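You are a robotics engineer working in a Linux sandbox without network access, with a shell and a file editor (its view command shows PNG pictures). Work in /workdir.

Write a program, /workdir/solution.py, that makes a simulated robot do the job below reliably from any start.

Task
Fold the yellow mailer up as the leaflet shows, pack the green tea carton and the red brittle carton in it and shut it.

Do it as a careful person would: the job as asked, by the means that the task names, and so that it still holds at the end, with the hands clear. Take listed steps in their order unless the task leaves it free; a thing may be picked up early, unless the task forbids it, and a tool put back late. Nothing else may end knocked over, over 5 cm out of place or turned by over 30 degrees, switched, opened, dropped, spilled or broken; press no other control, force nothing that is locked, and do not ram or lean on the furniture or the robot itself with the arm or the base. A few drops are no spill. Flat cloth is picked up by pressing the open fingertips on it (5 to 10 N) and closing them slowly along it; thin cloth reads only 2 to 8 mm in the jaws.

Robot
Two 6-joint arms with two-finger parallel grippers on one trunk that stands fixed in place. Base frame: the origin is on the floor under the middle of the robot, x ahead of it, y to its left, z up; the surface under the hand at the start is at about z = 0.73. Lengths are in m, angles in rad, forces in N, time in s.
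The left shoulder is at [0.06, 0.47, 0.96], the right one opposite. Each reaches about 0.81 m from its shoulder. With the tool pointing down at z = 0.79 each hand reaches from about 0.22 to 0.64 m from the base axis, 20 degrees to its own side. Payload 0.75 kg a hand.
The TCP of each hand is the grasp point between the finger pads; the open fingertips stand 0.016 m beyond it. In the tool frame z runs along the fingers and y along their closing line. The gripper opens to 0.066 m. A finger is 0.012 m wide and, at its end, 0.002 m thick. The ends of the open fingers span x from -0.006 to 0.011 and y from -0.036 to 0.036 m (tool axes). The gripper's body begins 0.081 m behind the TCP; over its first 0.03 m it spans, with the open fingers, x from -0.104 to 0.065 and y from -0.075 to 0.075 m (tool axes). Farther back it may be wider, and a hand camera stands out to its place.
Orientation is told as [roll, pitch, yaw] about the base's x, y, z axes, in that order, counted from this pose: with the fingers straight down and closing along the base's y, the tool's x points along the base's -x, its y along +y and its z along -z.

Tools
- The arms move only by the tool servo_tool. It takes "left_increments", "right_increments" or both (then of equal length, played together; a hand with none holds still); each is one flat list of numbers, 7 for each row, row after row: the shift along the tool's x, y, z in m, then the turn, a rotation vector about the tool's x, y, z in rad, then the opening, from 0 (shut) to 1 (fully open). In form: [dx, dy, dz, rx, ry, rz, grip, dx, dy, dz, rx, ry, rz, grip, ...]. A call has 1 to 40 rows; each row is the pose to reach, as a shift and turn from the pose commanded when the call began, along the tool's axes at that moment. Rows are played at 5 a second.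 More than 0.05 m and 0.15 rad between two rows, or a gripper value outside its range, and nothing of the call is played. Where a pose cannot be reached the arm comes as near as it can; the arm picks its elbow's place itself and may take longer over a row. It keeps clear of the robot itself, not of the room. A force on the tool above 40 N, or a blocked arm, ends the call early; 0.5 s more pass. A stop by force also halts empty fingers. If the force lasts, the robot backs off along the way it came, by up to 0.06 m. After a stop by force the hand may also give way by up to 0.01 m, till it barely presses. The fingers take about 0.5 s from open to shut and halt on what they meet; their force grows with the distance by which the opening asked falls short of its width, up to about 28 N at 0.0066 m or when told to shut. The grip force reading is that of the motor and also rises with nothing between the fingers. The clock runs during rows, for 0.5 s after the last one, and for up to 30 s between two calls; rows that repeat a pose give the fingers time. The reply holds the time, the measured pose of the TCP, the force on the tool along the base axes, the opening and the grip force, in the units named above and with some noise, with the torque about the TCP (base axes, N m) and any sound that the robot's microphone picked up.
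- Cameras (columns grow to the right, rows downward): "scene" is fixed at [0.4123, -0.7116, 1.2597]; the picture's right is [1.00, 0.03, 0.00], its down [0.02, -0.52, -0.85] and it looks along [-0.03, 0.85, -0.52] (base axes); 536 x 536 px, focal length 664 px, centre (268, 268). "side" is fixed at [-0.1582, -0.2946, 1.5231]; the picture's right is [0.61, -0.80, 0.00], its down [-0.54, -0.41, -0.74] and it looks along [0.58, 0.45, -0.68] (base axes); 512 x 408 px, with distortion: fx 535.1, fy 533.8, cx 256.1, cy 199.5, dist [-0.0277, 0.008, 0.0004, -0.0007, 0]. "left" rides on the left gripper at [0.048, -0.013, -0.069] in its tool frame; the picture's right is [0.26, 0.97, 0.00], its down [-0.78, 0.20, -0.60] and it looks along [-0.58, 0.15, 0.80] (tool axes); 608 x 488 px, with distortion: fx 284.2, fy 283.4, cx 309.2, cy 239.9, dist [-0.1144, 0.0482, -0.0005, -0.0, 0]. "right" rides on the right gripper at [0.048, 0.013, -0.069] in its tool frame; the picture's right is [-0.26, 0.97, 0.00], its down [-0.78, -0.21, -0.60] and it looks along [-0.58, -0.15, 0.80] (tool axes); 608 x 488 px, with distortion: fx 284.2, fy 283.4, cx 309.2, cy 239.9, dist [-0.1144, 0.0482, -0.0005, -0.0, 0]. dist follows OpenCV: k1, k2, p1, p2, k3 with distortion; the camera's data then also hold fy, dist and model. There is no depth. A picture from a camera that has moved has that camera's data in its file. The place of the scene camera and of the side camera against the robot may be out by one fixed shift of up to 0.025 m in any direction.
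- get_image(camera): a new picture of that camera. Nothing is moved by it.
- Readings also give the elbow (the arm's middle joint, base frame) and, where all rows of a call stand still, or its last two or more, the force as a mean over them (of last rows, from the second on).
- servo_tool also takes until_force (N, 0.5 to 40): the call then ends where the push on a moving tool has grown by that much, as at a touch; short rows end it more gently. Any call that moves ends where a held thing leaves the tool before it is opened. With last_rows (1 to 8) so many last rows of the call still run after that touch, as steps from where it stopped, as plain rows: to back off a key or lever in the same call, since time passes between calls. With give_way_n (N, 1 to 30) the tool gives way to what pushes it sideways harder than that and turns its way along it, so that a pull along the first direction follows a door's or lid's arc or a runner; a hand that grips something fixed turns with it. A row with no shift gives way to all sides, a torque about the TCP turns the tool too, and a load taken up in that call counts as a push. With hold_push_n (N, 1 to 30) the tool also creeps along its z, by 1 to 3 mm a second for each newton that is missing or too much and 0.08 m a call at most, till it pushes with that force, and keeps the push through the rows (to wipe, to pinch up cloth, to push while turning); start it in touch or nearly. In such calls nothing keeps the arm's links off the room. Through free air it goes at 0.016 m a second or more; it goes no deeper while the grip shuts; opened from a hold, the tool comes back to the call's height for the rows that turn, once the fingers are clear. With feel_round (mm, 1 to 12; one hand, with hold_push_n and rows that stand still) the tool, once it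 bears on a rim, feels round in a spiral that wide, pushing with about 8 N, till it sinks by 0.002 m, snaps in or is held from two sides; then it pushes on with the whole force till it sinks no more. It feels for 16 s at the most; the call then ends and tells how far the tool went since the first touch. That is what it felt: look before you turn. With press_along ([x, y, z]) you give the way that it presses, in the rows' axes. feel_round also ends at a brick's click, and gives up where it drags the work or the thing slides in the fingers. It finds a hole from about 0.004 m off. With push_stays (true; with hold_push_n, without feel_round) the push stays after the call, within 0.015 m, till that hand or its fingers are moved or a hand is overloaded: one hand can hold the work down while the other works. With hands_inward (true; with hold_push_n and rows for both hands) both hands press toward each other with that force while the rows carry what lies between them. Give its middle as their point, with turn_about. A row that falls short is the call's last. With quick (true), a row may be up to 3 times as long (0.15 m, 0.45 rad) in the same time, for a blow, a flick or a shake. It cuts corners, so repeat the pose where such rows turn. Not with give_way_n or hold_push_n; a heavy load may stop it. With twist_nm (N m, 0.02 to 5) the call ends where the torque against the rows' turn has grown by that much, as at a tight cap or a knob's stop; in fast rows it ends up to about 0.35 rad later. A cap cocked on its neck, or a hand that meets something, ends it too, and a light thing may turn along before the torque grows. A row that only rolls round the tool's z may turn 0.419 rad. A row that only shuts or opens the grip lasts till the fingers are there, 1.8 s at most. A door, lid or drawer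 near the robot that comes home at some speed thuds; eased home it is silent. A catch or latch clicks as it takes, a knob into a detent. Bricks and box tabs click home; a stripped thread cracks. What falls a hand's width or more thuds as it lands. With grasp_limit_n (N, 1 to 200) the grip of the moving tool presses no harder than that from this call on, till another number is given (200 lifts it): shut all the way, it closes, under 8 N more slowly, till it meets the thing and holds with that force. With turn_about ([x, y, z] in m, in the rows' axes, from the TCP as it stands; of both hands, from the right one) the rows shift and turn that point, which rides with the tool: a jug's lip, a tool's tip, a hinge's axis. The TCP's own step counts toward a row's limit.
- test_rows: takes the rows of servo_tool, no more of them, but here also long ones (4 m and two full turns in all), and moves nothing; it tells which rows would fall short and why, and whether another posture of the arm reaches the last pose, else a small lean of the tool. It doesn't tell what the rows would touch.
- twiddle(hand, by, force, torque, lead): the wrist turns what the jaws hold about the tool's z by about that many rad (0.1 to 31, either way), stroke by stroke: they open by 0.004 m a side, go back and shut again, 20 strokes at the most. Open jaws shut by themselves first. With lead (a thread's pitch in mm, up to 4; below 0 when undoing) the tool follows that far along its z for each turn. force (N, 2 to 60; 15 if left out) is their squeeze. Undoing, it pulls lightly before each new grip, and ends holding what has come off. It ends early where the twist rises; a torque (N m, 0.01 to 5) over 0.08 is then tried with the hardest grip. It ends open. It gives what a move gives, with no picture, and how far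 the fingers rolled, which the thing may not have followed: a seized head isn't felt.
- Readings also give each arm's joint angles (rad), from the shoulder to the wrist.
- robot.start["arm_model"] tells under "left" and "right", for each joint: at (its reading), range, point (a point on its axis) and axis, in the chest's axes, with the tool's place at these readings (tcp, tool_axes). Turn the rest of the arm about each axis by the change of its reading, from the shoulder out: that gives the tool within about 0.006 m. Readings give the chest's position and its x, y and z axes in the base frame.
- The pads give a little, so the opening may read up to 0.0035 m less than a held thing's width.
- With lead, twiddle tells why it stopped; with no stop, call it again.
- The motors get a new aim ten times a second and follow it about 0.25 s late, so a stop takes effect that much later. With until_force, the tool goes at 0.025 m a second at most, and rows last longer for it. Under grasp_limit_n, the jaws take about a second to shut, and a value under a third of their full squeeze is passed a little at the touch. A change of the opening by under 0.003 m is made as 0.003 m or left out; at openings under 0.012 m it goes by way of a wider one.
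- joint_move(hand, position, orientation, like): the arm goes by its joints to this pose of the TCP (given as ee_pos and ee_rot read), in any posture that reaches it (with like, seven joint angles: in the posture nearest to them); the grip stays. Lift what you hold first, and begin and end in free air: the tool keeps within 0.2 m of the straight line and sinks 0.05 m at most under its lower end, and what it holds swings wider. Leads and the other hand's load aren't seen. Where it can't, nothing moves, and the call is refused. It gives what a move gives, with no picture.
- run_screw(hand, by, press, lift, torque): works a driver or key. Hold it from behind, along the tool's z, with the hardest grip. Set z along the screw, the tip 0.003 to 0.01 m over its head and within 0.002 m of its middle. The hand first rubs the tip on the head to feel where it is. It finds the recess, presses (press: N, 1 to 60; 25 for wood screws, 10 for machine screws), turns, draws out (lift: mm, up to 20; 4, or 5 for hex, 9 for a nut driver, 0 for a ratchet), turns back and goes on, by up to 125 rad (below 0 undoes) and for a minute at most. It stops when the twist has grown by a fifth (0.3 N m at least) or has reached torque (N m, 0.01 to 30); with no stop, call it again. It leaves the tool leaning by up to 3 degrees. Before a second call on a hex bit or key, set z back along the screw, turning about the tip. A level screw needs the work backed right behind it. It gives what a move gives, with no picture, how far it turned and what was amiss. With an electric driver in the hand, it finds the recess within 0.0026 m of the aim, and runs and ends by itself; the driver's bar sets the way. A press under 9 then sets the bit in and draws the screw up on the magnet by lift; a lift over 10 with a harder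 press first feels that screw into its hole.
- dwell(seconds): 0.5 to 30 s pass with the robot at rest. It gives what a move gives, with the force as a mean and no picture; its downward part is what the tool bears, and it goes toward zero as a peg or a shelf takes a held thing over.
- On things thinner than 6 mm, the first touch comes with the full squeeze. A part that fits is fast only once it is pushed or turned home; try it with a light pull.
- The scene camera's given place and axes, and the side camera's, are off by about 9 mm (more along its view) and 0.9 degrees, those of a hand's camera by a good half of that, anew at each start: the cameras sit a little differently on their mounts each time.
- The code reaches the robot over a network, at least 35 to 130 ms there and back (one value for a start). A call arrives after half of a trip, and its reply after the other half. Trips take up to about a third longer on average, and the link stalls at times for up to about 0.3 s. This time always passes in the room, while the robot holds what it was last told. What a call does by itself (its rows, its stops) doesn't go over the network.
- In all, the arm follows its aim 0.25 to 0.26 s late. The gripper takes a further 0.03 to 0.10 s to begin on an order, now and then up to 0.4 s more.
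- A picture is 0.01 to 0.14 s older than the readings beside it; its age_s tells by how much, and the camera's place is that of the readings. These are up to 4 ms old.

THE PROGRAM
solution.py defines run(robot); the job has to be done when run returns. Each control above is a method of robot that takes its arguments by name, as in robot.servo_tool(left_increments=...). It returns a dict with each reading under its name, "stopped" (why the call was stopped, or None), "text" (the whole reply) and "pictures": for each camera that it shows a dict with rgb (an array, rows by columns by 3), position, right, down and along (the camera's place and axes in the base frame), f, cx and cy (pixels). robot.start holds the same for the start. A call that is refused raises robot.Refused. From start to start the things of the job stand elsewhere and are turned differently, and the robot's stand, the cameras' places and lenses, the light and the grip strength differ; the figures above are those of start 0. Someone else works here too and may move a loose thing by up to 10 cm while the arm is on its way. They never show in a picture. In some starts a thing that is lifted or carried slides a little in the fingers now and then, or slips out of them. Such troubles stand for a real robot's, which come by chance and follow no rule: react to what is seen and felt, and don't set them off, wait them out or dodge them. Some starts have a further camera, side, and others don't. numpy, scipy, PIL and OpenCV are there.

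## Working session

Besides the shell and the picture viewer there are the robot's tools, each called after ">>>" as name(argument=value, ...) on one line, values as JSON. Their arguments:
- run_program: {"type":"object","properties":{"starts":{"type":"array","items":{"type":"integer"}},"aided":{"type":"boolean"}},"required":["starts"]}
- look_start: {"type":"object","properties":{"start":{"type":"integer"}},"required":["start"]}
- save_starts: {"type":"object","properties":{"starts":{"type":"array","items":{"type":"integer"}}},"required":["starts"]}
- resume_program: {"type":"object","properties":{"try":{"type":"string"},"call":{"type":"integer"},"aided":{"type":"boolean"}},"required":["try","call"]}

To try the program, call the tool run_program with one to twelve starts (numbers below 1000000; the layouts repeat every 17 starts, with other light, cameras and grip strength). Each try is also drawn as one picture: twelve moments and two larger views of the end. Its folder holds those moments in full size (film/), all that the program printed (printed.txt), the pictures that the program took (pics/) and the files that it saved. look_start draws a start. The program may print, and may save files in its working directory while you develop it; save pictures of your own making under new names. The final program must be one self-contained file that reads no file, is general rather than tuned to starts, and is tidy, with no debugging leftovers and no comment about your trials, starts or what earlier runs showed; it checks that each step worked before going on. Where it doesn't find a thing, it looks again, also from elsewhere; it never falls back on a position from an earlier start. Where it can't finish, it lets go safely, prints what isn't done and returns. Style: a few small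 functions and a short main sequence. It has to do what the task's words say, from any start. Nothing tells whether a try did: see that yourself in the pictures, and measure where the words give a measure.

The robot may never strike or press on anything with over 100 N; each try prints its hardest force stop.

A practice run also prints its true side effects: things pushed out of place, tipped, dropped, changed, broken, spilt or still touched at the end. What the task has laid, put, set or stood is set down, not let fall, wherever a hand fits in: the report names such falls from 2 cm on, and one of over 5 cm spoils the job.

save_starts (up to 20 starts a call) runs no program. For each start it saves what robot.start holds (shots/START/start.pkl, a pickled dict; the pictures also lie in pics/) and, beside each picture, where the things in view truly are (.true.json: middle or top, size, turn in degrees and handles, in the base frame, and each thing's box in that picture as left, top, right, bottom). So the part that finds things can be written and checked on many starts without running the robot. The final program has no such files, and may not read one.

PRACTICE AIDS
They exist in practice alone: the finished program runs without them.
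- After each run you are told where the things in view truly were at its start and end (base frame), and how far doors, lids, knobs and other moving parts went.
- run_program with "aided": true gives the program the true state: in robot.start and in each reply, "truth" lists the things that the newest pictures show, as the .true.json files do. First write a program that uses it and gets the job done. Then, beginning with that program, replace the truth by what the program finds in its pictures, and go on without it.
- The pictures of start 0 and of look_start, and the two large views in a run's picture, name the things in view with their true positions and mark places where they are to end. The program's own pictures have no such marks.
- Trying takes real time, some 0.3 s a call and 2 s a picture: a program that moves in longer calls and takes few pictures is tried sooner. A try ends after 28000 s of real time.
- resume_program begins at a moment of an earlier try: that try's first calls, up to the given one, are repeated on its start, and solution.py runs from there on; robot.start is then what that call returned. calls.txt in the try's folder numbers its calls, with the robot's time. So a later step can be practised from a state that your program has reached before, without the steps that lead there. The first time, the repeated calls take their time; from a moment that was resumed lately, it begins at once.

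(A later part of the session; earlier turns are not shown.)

```bash
cd /workdir && cat p/g_pack.py p/h_shut.py p/m_main.py p/dev.py p/x21.py
```

```text
# ---------------------------------------------------------------- packing

HAND = np.array([(x, y, 16 - height) for x, half, height in ((28, 75, 97), (-28, 75, 97), (65, 25, 85), (-112, 22, 115), (-112, 22, 155))
                 for y in (half, -half)]) / 1000
PARKING = {'right': on_table(0.56, -0.135, 0), 'left': on_table(0.42, 0.5, 0)}
LOOKOUTS = {'right': ((0.42, -0.15), (0.3, -0.08), (0.52, -0.05)), 'left': ((0.4, 0.45), (0.3, 0.5), (0.5, 0.3))}
HALF_TURN = about((0, 0, 1), 180)
PACKING_PLACE = on_table(0.355, 0.06, 0)


def room_for(hand):
    """How far the hand's body stays from the robot's own front and from the things to the right."""
    points = apply(hand.pose, HAND)
    above = np.maximum(points[:, 2] - TABLE - 0.1, 0) * 2
    return min(np.min(points[:, 0] - 0.16), np.min(0.64 - points[:, 0]), np.min(points[:, 1] + 0.25 + above), 0.05)


def locate(cell, carton):
    """Where a carton lies on the table; the hand goes looking for it where no camera shows it."""
    side = carton.side
    for spot in (None, *LOOKOUTS[side]):
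        if spot:
            cell.move(**{side: [key(side, pose((*spot, TABLE)), (0, 0, 170), -10, 20, 180, 1, step=None)]})
        place = find_carton([cell.view(camera) for camera in (side, *cell.fixed)], carton)
        if place is not None:
            return place
    raise Trouble(f'the {carton.name} is not in sight')


def hold_on(carton, place, height=0., grip=0., **more):
    """A key with the fingers across the carton, leaning along it."""
    return key(carton.side, place, (0, 0, 7 + height), 0, 14 if carton.side == 'right' else 0, -90, grip, **more)


def best_grasp(cell, carton, place, targets):
    """Chooses how the hand is turned on the carton, and which way round to put it down."""
    arm = cell.arms[carton.side]
    for tilts in ((0,), (9, -9), (16, -16)):
        found = []
        for end, tilt, target in product((np.eye(4), HALF_TURN), tilts, targets):
            turn = end @ about((1, 0, 0), tilt, (0, 0, 7))
            keys = [hold_on(carton, place @ turn, 100, step=None), hold_on(carton, place @ turn, -5, step=40),
                    hold_on(carton, target, 80, step=40), hold_on(carton, target, step=40)]
            with suppress(Trouble):
                found.append((room_for(keys[1]) - len(arm.route(keys)) * 1e-4, turn, target))
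        if found:
            return max(found, key=lambda option: option[0])[1:]
    raise Trouble(f'the {carton.name} is out of reach')


def pick_up(cell, carton, targets):
    """Grasps a carton on the table. Gives the frame of the grasp and the target that suits it."""
    side, place, opened = carton.side, locate(cell, carton), (carton.size[1] + 0.017) / OPENING
    for _ in range(4):
        turn, target = best_grasp(cell, carton, place, targets)
        cell.move(**{side: [hold_on(carton, place @ turn, 100, 1, step=None), hold_on(carton, place @ turn, 70, 1, step=25)]})
        seen = find_carton([cell.view(side)], carton)
        seen = locate(cell, carton) if seen is None else seen
        seen = seen if seen[:3, 0] @ place[:3, 0] > 0 else seen @ HALF_TURN
        change, place = np.abs(gap(seen, place)), seen
        if change[:2].max() < 0.02 and change[5] < 0.15:
            break
    place = place @ turn
    cell.move(**{side: [hold_on(carton, place, 25, opened, step=20), hold_on(carton, place, 0, opened, step=8)]})
    cell.move(options=GENTLE, **{side: [hold_on(carton, place)] * 7}); say(cell, 'gripped', side); sayc(cell, carton, place)
    check(holds(cell, carton), f'the {carton.name} is not in the fingers')
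    return place, target


def holds(cell, carton):
    arm = cell.arms[carton.side]
    return arm.grip < 0.3 and abs(arm.width - carton.size[1] + 0.001) < 0.005


def carry(cell, carton, place, target, over=()):
    """Carries the held carton to the target, low or by way of some places; sets it down and lets go."""
    side, opened = carton.side, (carton.size[1] + 0.007) / OPENING
    way = [hold_on(carton, place, 15, step=10)] + [hold_on(carton, pose(spot, target[:3, :3]), step=25) for spot in over]
    cell.move(True, **{side: way + [hold_on(carton, target, 15, step=20)]})
    check(holds(cell, carton), f'the {carton.name} has slipped out')
    cell.move(True, **{side: [hold_on(carton, target, 6, step=8), hold_on(carton, target, step=4, push=-UP * 2)]}); say(cell, 'set', side)
    out = hold_on(carton, pose(over[-1], target[:3, :3]) if len(over) else target, 30 if len(over) else 100, opened, step=25)
    cell.move(options=FIRM, **{side: [hold_on(carton, target, 0, opened)] * 3 + [hold_on(carton, target, 20, opened, step=10), out]}); sayc(cell, carton, target)


def in_the_way(carton, place):
    corners = carton_corners(carton, place)
    if carton.side == 'left':
        return corners[:, 1].min() < 0.39
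    return corners[:, 0].min() < 0.49 or corners[:, 1].max() > -0.08


def park(cell, carton):
    """Puts a carton aside if it lies where the blank or the hands will pass."""
    if in_the_way(carton, locate(cell, carton)):
        spot = PARKING[carton.side]
        carry(cell, carton, *pick_up(cell, carton, [spot, spot @ HALF_TURN]))
        check(not in_the_way(carton, locate(cell, carton)), f'the {carton.name} is still in the way')


def fetch_red(cell):
    """Lays the red carton ready beside the box, while the right hand can still get past the lid."""
    cell.move(right=[aloft(cell, 'right')])
    carry(cell, RED, *pick_up(cell, RED, [on_table(0.335, -0.115, 90)]))


def in_box(cell, carton, level):
    """Where the carton lies in the box, in the box's frame, as its hand sees it from above; None if it is not there."""
    spot = cell.place @ pose((-0.018, 0, 0.115), exp((0, 0, np.pi / 2)))
    arm = cell.arms[carton.side]
    spot = max((spot, spot @ HALF_TURN), key=lambda frame: np.sum(hold_on(carton, frame).pose * arm.where()))
    cell.move(**{carton.side: [hold_on(carton, spot, grip=1, step=25)]})
    place = find_carton([cell.view(carton.side)], carton, level)
    cell.move(**{carton.side: [shifted(cell, carton.side, (0, SIDES[carton.side] * 160, 0))]})
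    if place is not None and np.all(np.abs((inv(cell.place) @ place)[:2, 3]) < (0.055, 0.085)):
        return inv(cell.place) @ place


def pack(cell, carton, level):
    slide_box(cell, PACKING_PLACE, 0.015)
    spot, sign = cell.place @ pose((-0.007, 0, level), exp((0, 0, np.pi / 2))), SIDES[carton.side]
    over = apply(cell.place, [(-0.02, sign * 0.175, 0.015), (-0.02, sign * 0.175, 0.085), (-0.018, 0, 0.085)])
    carry(cell, carton, *pick_up(cell, carton, [spot] if carton.side == 'right' else [spot, spot @ HALF_TURN]), over)
    place = in_box(cell, carton, level); note('in box', place is not None and (I(place[:3, 3] * 1000), round(heading(place))))
    cell.move(left=[beside(cell, 'left')])
    survey(cell, 'left')


# ---------------------------------------------------------------- shutting

SHUTTING_PLACE = on_table(0.364, 0.026, 0)
WINGS = ('left lid wing', 'right lid wing')


def lid_slope(cell):
    """How far the lid leans over the box from upright."""
    return cell.angles['lid'] + cell.angles['back wall'] - 90


def with_lid(cell, slope):
    """The crease angles with the lid at this slope."""
    return {**cell.angles, 'lid': slope + 90 - cell.angles['back wall']}


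def fold_tuck(cell, angle=118):
    """The right hand holds the lid; the left one pinches the tuck flap from the side and turns it about its crease."""
    def flap(turn, grip=0., back=0., step=12):
        return backed(key('left', cell.frames(**{'tuck flap': turn})['tuck flap'], (265, 44, BOARD / 2), -96, 90, 0, grip, step=step), back)

    def lid(y, grip, step=12):
        return key('right', cell.place, swung('lid', (186, y, BOARD / 2), cell.angles), -90, 66, -90, grip, step=step)
    if cell.angles['tuck flap'] > 45:
        return
    slide_box(cell, SHUTTING_PLACE, 0.007)
    now, shut = cell.angles['tuck flap'], (0.6, 0.3, 0, 0, 0)
    cell.move(left=[flap(now, 1, 70, None), flap(now, 1, step=20)], right=[lid(175, 0.9, None), lid(64, 0.9, 20)])
    cell.move(options=FIRM, left=[flap(now, grip) for grip in shut], right=[lid(64, grip) for grip in shut]); say(cell, 'pinched', 'left')
    cell.move(left=[flap(turn) for turn in np.linspace(now, angle, 12)[1:]]); say(cell, 'twist', 'left')
    way = [flap(angle)] * 8 + [flap(turn) for turn in np.linspace(angle, angle / 2, 6)]
    cell.move(left=way + [flap(angle / 2, grip) for grip in (0.3, 0.6, 0.6)] + [flap(angle / 2, 0.6, 80, 25)]); say(cell, 'tuck free', 'left')
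    cell.move(right=[lid(64, grip) for grip in (0.3, 0.7, 0.7)] + [lid(175, 0.7, 25)])
    survey(cell, 'left', 'lid', 'tuck flap')
    check(cell.angles['tuck flap'] > 45, 'the tuck flap is not folded')


def pinch_wing(cell, side, turn, slope, grip=0., back=0., step=15):
    """A key with the jaws across a wing, from above the upright lid; the hand rides with the wing and the lid.

    As the wings come to face each other, the hands lean apart to leave room for their rails.
    """
    upright, apart = with_lid(cell, 0), np.interp(turn, (68, 90), (0, 11))
    tip = swung('left lid wing', (183, 122, BOARD / 2), {**upright, 'left lid wing': turn}) - (0, apart / 3, 0)
    frame = about((0, -1, 0), slope, swung('lid', (121.5, 0, BOARD / 2), upright))
    frame = cell.place @ frame @ about((-SIDES[side], 0, 0), apart, tip * (1, SIDES[side], 1))
    return backed(key(side, frame, tip, min(turn, 81) - 90, 25, -90, grip, push=(0, -apart / 6 * (grip == 0), 0), step=step), back)


def wings_are_in(cell):
    return min(cell.angles[wing] for wing in WINGS) > 76 and lid_slope(cell) > 22


def tuck_wings(cell, angle=94, low=46):
    """Pinches both wings, turns them in at once, so that the box feels no net twist, and takes them down into the box."""
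    def both(keys, options=None):
        cell.move(options=options, **{side: [pinch_wing(cell, side, *one) for one in keys] for side in SIDES})
    if wings_are_in(cell):
        return
    slope, high, ways = lid_slope(cell), min(lid_slope(cell), 8), {}
    for side, wing in zip(SIDES, WINGS):
        now = cell.angles[wing]
        opened = np.interp(now, (30, 80), (0.8, 0.35))
        way = [(now, slope, opened, 55, None), (now, slope, opened)] + [(now, slope, part * opened) for part in (0.6, 0.25, 0, 0, 0)]
        ways[side] = [aloft(cell, side)] + [pinch_wing(cell, side, *one) for one in way]
    cell.move(options=FIRM, **ways); say(cell, 'pinched', 'left')
    check(all(0.0008 < arm.width < 0.007 for arm in cell.arms.values()), 'the wings are not in the fingers')
    cell.move(**{side: [pinch_wing(cell, side, turn, high) for turn in np.linspace(cell.angles[wing], 68, 11)] for side, wing in zip(SIDES, WINGS)}); say(cell, 'twist', 'left')
    both([(68, high)] * 2 + [(turn, high) for turn in np.linspace(68, angle, 7)], GENTLE); say(cell, 'cocked', 'left'); say(cell, 'cocked', 'right')
    both([(angle, lowered) for lowered in np.linspace(high, low, 11)[1:]] + [(angle, low)] * 10); say(cell, 'low', 'left')
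    both([(88, low, 0.15), (84, low, 0.3), (84, low, 0.3), (84, low - 8, 0.3), (84, low - 8, 0.3, 36)], FIRM); say(cell, 'wings free', 'left')
    cell.move(**{side: [shifted(cell, side, (0, SIDES[side] * 110, 40))] for side in SIDES})
    cell.angles = {**with_lid(cell, 32), **dict.fromkeys(WINGS, 87)}
    survey(cell, 'right', 'lid', *WINGS)
    check(wings_are_in(cell), 'the wings are not inside')


def behind_box(cell, x=0., y=0., **more):
    """A key with the back of the shut left fingers flat along the back wall."""
    tip = swung('back wall', (96, 8, -3), cell.angles) + (x, y, y / 3)
    return key('left', cell.place, tip, -114.6, 70, -99, **more)


def over_box(cell, tip, tilt, width=0., push=(0, 0, 0), step=8):
    """A key for the right hand from above, with the jaws along x and the front fingertip at a place."""
    frame = cell.place @ pose(tip / 1000) @ about((0, -1, 0), tilt)
    held = key('right', frame, (width / 2, 0, 2), -90, 32, -90, width / 66, step=step)
    return held._replace(push=cell.place[:3, :3] @ push)


def tuck_is_in(cell):
    return cell.angles['tuck flap'] > 80 and lid_slope(cell) > 56


def steer_tuck(cell, deepest=120):
    """Bends the tuck flap with one fingertip until its edge is behind the front wall, and lowers the lid with the other."""
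    def at(slope, tuck, clear=4., off=0., step=7):
        angles = {**with_lid(cell, slope), 'tuck flap': tuck}
        front = swung('tuck flap', (np.interp(slope, (55, 70), (272, 266)), 28, -off), angles)
        x, _, z = swung('lid', (193, 28, -clear - off), angles) - front
        push = np.array([np.interp(tuck, (70, 115), (0, 3)), 0, -4 * (clear <= 0)]) * (off == 0)
        return over_box(cell, front, max(0, np.degrees(np.arctan2(z, x))), min(66, np.hypot(x, z)), push, step)
    if tuck_is_in(cell):
        return
    slope, tuck = lid_slope(cell), cell.angles['tuck flap']
    cell.move(right=[key('right', cell.place, (-20, 110, 230), -50, 20, -90, 1, step=None), at(slope, tuck, 10, 50, None)],
              left=[beside(cell, 'left', -99, 220), behind_box(cell, 25, 130, step=None), behind_box(cell, 14, 10, step=25), behind_box(cell, step=6)]); say(cell, 'backed', 'left')
    way = [at(slope + share * (46 - slope), tuck + share * (deepest - tuck)) for share in np.linspace(0, 1, 10)]
    cell.move(right=[at(slope, tuck, 10, 12, 20)] + way + way[-1:] * 2); say(cell, 'bent', 'right')
    cell.move(right=[at(48, deepest, 2), at(54, deepest, 0), at(62, deepest, 0)] + [at(62, deepest, 0)] * 2); say(cell, 'in', 'right')
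    cell.move(right=[at(70, deepest - 6, 0)] * 2); say(cell, 'in', 'right')
    cell.move(right=[at(70, 100, 0, 4, 5), at(70, 100, 0, 15)])
    cell.move(right=[shifted(cell, 'right', (-20, 0, 70))], left=[behind_box(cell, 14, 10, step=8), behind_box(cell, 25, 130, step=25)])
    cell.angles = {**with_lid(cell, 67), 'tuck flap': 100}
    survey(cell, 'right', 'lid', 'tuck flap')
    check(tuck_is_in(cell), 'the tuck flap is not inside')


def press_lid(cell):
    def at(slope, clear=3., **more):
        return over_box(cell, swung('lid', (212, 0, -clear), with_lid(cell, slope)), 5, **more)
    now = lid_slope(cell)
    way = [at(now, 60, step=None), at(now, 20, step=25)] + [at(slope) for slope in np.linspace(now, 90, 4)]
    cell.move(right=way + [at(90, push=-UP * 5)] * 25); say(cell, 'pressed', 'right')
    cell.move(right=[at(90), at(90, 15, step=4), at(90, 90, step=25)])
    cell.move(**{side: [aloft(cell, side)] for side in SIDES})
    cell.angles = {**with_lid(cell, 89), 'tuck flap': 90}
    survey(cell, 'right', 'lid', 'tuck flap', *WINGS)
    check(lid_slope(cell) > 84 and tuck_is_in(cell) and wings_are_in(cell), 'the lid does not stay shut')


# ---------------------------------------------------------------- the job

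def withdraw(cell):
    """Lets go of whatever the hands hold, a carton only once it is down, and takes them clear."""
    for carton in (RED, GREEN):
        if holds(cell, carton):
            height = (cell.arms[carton.side].where()[2, 3] - TABLE) * 1000 - 23
            with suppress(Trouble):
                cell.move(True, {'until_force': 20}, **{carton.side: [shifted(cell, carton.side, (0, 0, -height), 8)]})
    for side, arm in cell.arms.items():
        here = shifted(cell, side, (0, 0, 0))
        here = here._replace(grip=max(here.grip, min(1, arm.width / OPENING + 0.2)))
        out = unit(0.4 * UP - here.pose[:3, 2]) * 0.07
        for keys in ([here] * 4, [here._replace(pose=pose(out) @ here.pose)], [here._replace(pose=pose(out + 0.05 * UP) @ here.pose)]):
            with suppress(Trouble):
                cell.move(options=FIRM, **{side: keys})
    for side in SIDES:
        with suppress(Trouble):
            cell.move(**{side: [key(side, on_table(0.36, 0.1, 0), (-10, 210, 190), -85, 32, 180, 1, step=None)]})


def persist(cell, step, loose):
    """Does a step; after a mishap it looks at the mailer anew, where these creases may have moved, and tries again."""
    for attempt in range(4):
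        try:
            if attempt and step is not calibrate:
                survey(cell, 'left', *loose)
            return step(cell)
        except Trouble as trouble:
            print(f'Trouble: {trouble}.'); say(cell, 'TROUBLE')
            withdraw(cell)
    raise Trouble('gave up')


def side_creases(side):
    return [f'{side} {name}' for name in ('outer wall', 'wall top', 'inner wall', 'back ear', 'front ear')]


STEPS = (
    ('find the mailer', calibrate, ()),
    ('put the red carton aside', partial(park, carton=RED), ()),
    ('put the green carton aside', partial(park, carton=GREEN), ()),
    ('lift the lid', lift_lid, ('back wall', 'left lid wing')),
    ('raise the front wall', raise_front_wall, ('back wall', 'front wall', 'left lid wing')),
    ('raise the back wall', raise_back_wall, ('back wall', 'front wall')),
    ('fold the left side', partial(fold_side, side='left'), ('back wall', *side_creases('left'))),
    ('fold the right side', partial(fold_side, side='right'), side_creases('right')),
    ('fetch the red carton', fetch_red, ()),
    ('pack the green carton', partial(pack, carton=GREEN, level=0.0026), ()),
    ('pack the red carton', partial(pack, carton=RED, level=0.0216), ()),
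    ('fold the tuck flap', fold_tuck, ('lid', 'tuck flap')),
    ('tuck the wings in', tuck_wings, ('lid', *WINGS, 'tuck flap')),
    ('tuck the flap in', steer_tuck, ('lid', 'tuck flap', *WINGS)),
    ('press the lid shut', press_lid, ('lid', 'tuck flap', *WINGS)))


def run(robot):
    cell = Cell(robot)
    for number, (_, step, loose) in enumerate(STEPS):
        try:
            persist(cell, step, loose)
        except Trouble:
            print('Not done:', '; '.join(name for name, _, _ in STEPS[number:]) + '.')
            return
    print('The mailer is folded, packed and shut.')
# ---- development helpers
import pickle, time, os
np.set_printoptions(precision=3, suppress=True, linewidth=200)
class Spy:
    "counts calls and logs pictures"
    def __init__(s, robot, n=0): s.r = robot; s.start = robot.start; s.Refused = robot.Refused; s.n = n; s.known = {}; s.pics = []; s.note(robot.start); s.t0 = time.time()
    def note(s, r):
        s.fresh = [t['name'] for t in r.get('truth', [])]
        for t in r.get('truth', []): s.known[t['name']] = t
    def __getattr__(s, k):
        def f(**kw):
            r = getattr(s.r, k)(**kw); s.n += 1; s.note(r)
            if k == 'get_image': s.pics = (s.pics + [(kw['camera'], r['pictures'][kw['camera']])])[-4:]
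            extra = [l for l in r['text'].split('\n') if l and not l.startswith(('t:', 'left_', 'right_', 'chest', 'left joints', 'right joints'))]
            if extra and k != 'get_image': print('TEXT', s.n, extra)
            return r
        return f
def I(v): return ','.join(str(round(x)) for x in v)
def short(n): return ''.join(w[0] for w in n.split()).upper() if ' ' in n else n
def use_truth(cell, place=True):
    K = cell.robot.known; m = K['yellow mailer']
    if place: cell.place = on_table(*m['centre'][:2], m['yaw'] + 90)
    for n in CREASES:
        if 'yellow mailer ' + n in K: cell.angles[n] = K['yellow mailer ' + n]['now']
SAID = {}
def say(cell, label='', side=None):
    K = cell.robot.known; m = K.get('yellow mailer'); s = ''
    if side:
        a = cell.arms[side]; t = [.003, 0, .016]; p = apply(inv(cell.place) @ a.where(), t)*1000
        s = f"err {I(p - apply(inv(cell.place) @ a.forward(a.goal), t)*1000)} w{a.width*1000:.0f} F {I(cell.reply[side+'_contact_force'])}"
    ang = ' '.join(f"{short(n)}{'' if 'yellow mailer '+n in cell.robot.fresh else '?'} {K['yellow mailer '+n]['now']:.{int(abs(K['yellow mailer '+n]['now']) < 10)}f}" for n in CREASES if 'yellow mailer '+n in K and abs(K['yellow mailer '+n]['now'] - SAID.get(n, 0)) > 1.9 and not SAID.update({n: K['yellow mailer '+n]['now']}))
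    print(cell.robot.n, f"t{cell.reply['t']:.0f}", label, s, m and f"| {I(np.array(m['centre'][:2])*1000)} {m['yaw']+90:.0f}{' tilt %.0f' % m['tilt'] if m['tilt'] > .5 else ''} |", ang, flush=True)
def keep(cell, name):
    if 'dump' in dir(type(cell.robot.r)): return
    d = {k: v for k, v in cell.__dict__.items() if k not in ('robot', 'arms')}
    pickle.dump((d, {h: a.__dict__ for h, a in cell.arms.items()}, cell.robot.n, cell.robot.known), open(name + '.state', 'wb')); print('STATE', name, 'at call', cell.robot.n)
def back(robot, path):
    d, arms, n, known = pickle.load(open(path, 'rb')); cell = Cell.__new__(Cell); cell.__dict__.update(d); cell.arms = {}
    for h in arms: cell.arms[h] = Arm.__new__(Arm); cell.arms[h].__dict__.update(arms[h])
    cell.robot = Spy(robot, n); cell.robot.known = {**known, **cell.robot.known}
    return cell


def from_old(robot, path, n):
    d = pickle.load(open(path, 'rb')); st = pickle.load(open(f'/workdir/shots/{n}/start.pkl', 'rb'))
    class R: start = st
    cell = Cell(R); cell.robot = Spy(robot, d['n']); cell.reply = d['last']; cell.robot.note(d['last'])
    for h, a in cell.arms.items():
        a.read(d['last']); a.offsets = d['off'][h]; a.mount = d['mount'][h]; a.command = d['cmd'][h]; a.goal = a.solve(a.command, a.joints)[0] + a.offsets; a.grip = d['grip'][h]
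    cell.place = d['M']; return cell
def peek(cell, *cams, label='peek'):
    for c in cams: cell.robot.get_image(camera=c)
    say(cell, label)
def logged(cell, views, loose, found):
    K = cell.robot.known; m = K.get('yellow mailer'); T = {n: K['yellow mailer '+n]['now'] for n in CREASES if 'yellow mailer '+n in K}
    pics = [(c, {**p, 'rgb': cv2.imencode('.png', p['rgb'])[1]}) for c, p in cell.robot.pics[-len(views):]]
    pickle.dump(dict(pics=pics, frames=[v.frame for v in views], doubts=[v.doubt[[0, 3]] for v in views], place=cell.place, angles=cell.angles, loose=loose, truth=T, m=m, found=tuple(found[:5])), open('/tmp/survey.pkl' if 'dump' in dir(type(cell.robot.r)) else f'survey{cell.robot.n:03d}.pkl', 'wb'))
    ang = ' '.join(f"{short(n)} {a:.0f}" + (f"({T[n]:.0f})" if n in T and abs(T[n]-a) > 2.5 else '') for n, a in found.angles.items() if abs(T.get(n, a) - a) > 3.5 or abs(a - cell.angles[n]) > 3.5)
    p = np.r_[found.place[:2, 3]*1000, heading(found.place)]
    print(cell.robot.n, f'  SEE {found.score:.0f} {found.share:.2f}', I(p), 'moved', I(p - np.r_[cell.place[:2, 3]*1000, heading(cell.place)]), m and f"vs {I(p - np.r_[np.array(m['centre'][:2])*1000, m['yaw']+90])}", ang, flush=True)
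def quiet():
    import sys
    if 'sim' not in sys.modules: sys.stdout = open('log.txt', 'w', buffering=1)
def margin(cell, side, keys):
    "smallest joint margin along the keys, or None"
    arm = cell.arms[side]
    try: rows = arm.route([keys[0]._replace(step=None)] + keys[1:]); n = len(arm.route([keys[0]._replace(step=None)]))
    except Trouble: return None
    J = np.array([r[0] for r in rows[n-1:]]); m = np.minimum(J - arm.limits[0], arm.limits[1] - J).min(0)
    return f'{m.min():.2f}j{m.argmin()}'
def sayc(cell, carton, place):
    t = cell.robot.known.get(carton.name)
    print('    ', carton.name[:3], I(place[:3, 3]*1000), round(heading(place)), t and f"true {I(np.array(t['centre'])*1000)} {t['yaw']:.0f} tilt {t['tilt']:.0f}")
def contacts():
    import mujoco
    m, d = r.m, r.d; f = np.zeros(6); out = {}
    for i, (a, b) in enumerate(d.contact.geom):
        mujoco.mj_contactForce(m, d, i, f); k = m.geom(a).name + '/' + m.geom(b).name
        o = out.setdefault(k, [0, 0]); o[0] += f[0]; o[1] = o[1] + f[0]*apply(inv(cell.place), d.contact.pos[i])*1000
    print('   C', '; '.join(f"{'/'.join(short(n) if n in PANELS else n[:12] for n in k.split('/'))} {v[0]:.1f} @{I(v[1]/v[0])}" for k, v in out.items() if v[0] > .3 and not k.endswith('carton')))
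def ghost(cell, side, k):
    "worst force that joint friction can feign at a pose, and joints"
    arm = cell.arms[side]
    try: q = arm.posture(k.pose)
    except Trouble: return 'X'
    A = np.linalg.inv(arm.chain(q)[1].T)[:3] * STIFFNESS * PLAY
    return f"{max(np.linalg.norm(A @ s) for s in product((1, -1), repeat=6)):.0f}N[{I(q*57.3)}]"
def dry(cell, step, *args):
    "plans a step without moving: smallest joint margin, least elbow bend and wrist bend of each arm"
    import copy
    c = copy.copy(cell); c.arms = copy.deepcopy(cell.arms); c.angles = dict(cell.angles); J = {s: [] for s in SIDES}
    def move(carrying=False, options=None, **keys):
        for side, way in keys.items():
            for k in way:
                rows = c.arms[side].route([k]); c.arms[side].increments(rows)
                J[side] += [r[0] for r in (rows if k.step else rows[-1:])]
    c.move = move; g = globals(); old = g['say'], g['survey']; g['say'] = g['survey'] = lambda *a, **k: None
    try: step(c, *args)
    except Trouble as e: return 'X' + str(e)[4]
    finally: g['say'], g['survey'] = old
    out = []; dry.J = J
    for s, q in J.items():
        if q: q = np.array(q); m = np.minimum(q - c.arms[s].limits[0], c.arms[s].limits[1] - q).min(0); G = max(np.linalg.norm(np.array(list(product((1, -1), repeat=6))) @ (np.linalg.inv(c.arms[s].chain(j)[1].T)[:3] * STIFFNESS * PLAY).T, axis=1).max() for j in q[::3]); out.append(f'{s[0]}{m.min()*57.3:.0f}j{m.argmin()} {G:.0f}N')
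    return ' '.join(out)
def note(*a): print('    ', *a, flush=True)
def H(): 'hits' in globals() and hits()
def go(cell, first=0, last=99):
    for number, (name, step, loose) in list(enumerate(STEPS))[first:last]:
        print('##', number, name, flush=True)
        try: persist(cell, step, loose)
        except Trouble: print('NOT DONE', name); return
        H(); keep(cell, f's{number+1}')
        if 'save' in globals(): save(f's{number+1}')
    print('DONE'); cell.robot.dwell(seconds=5); peek(cell, 'scene')
def run(robot):
    quiet(); go(Cell(Spy(robot)))
```

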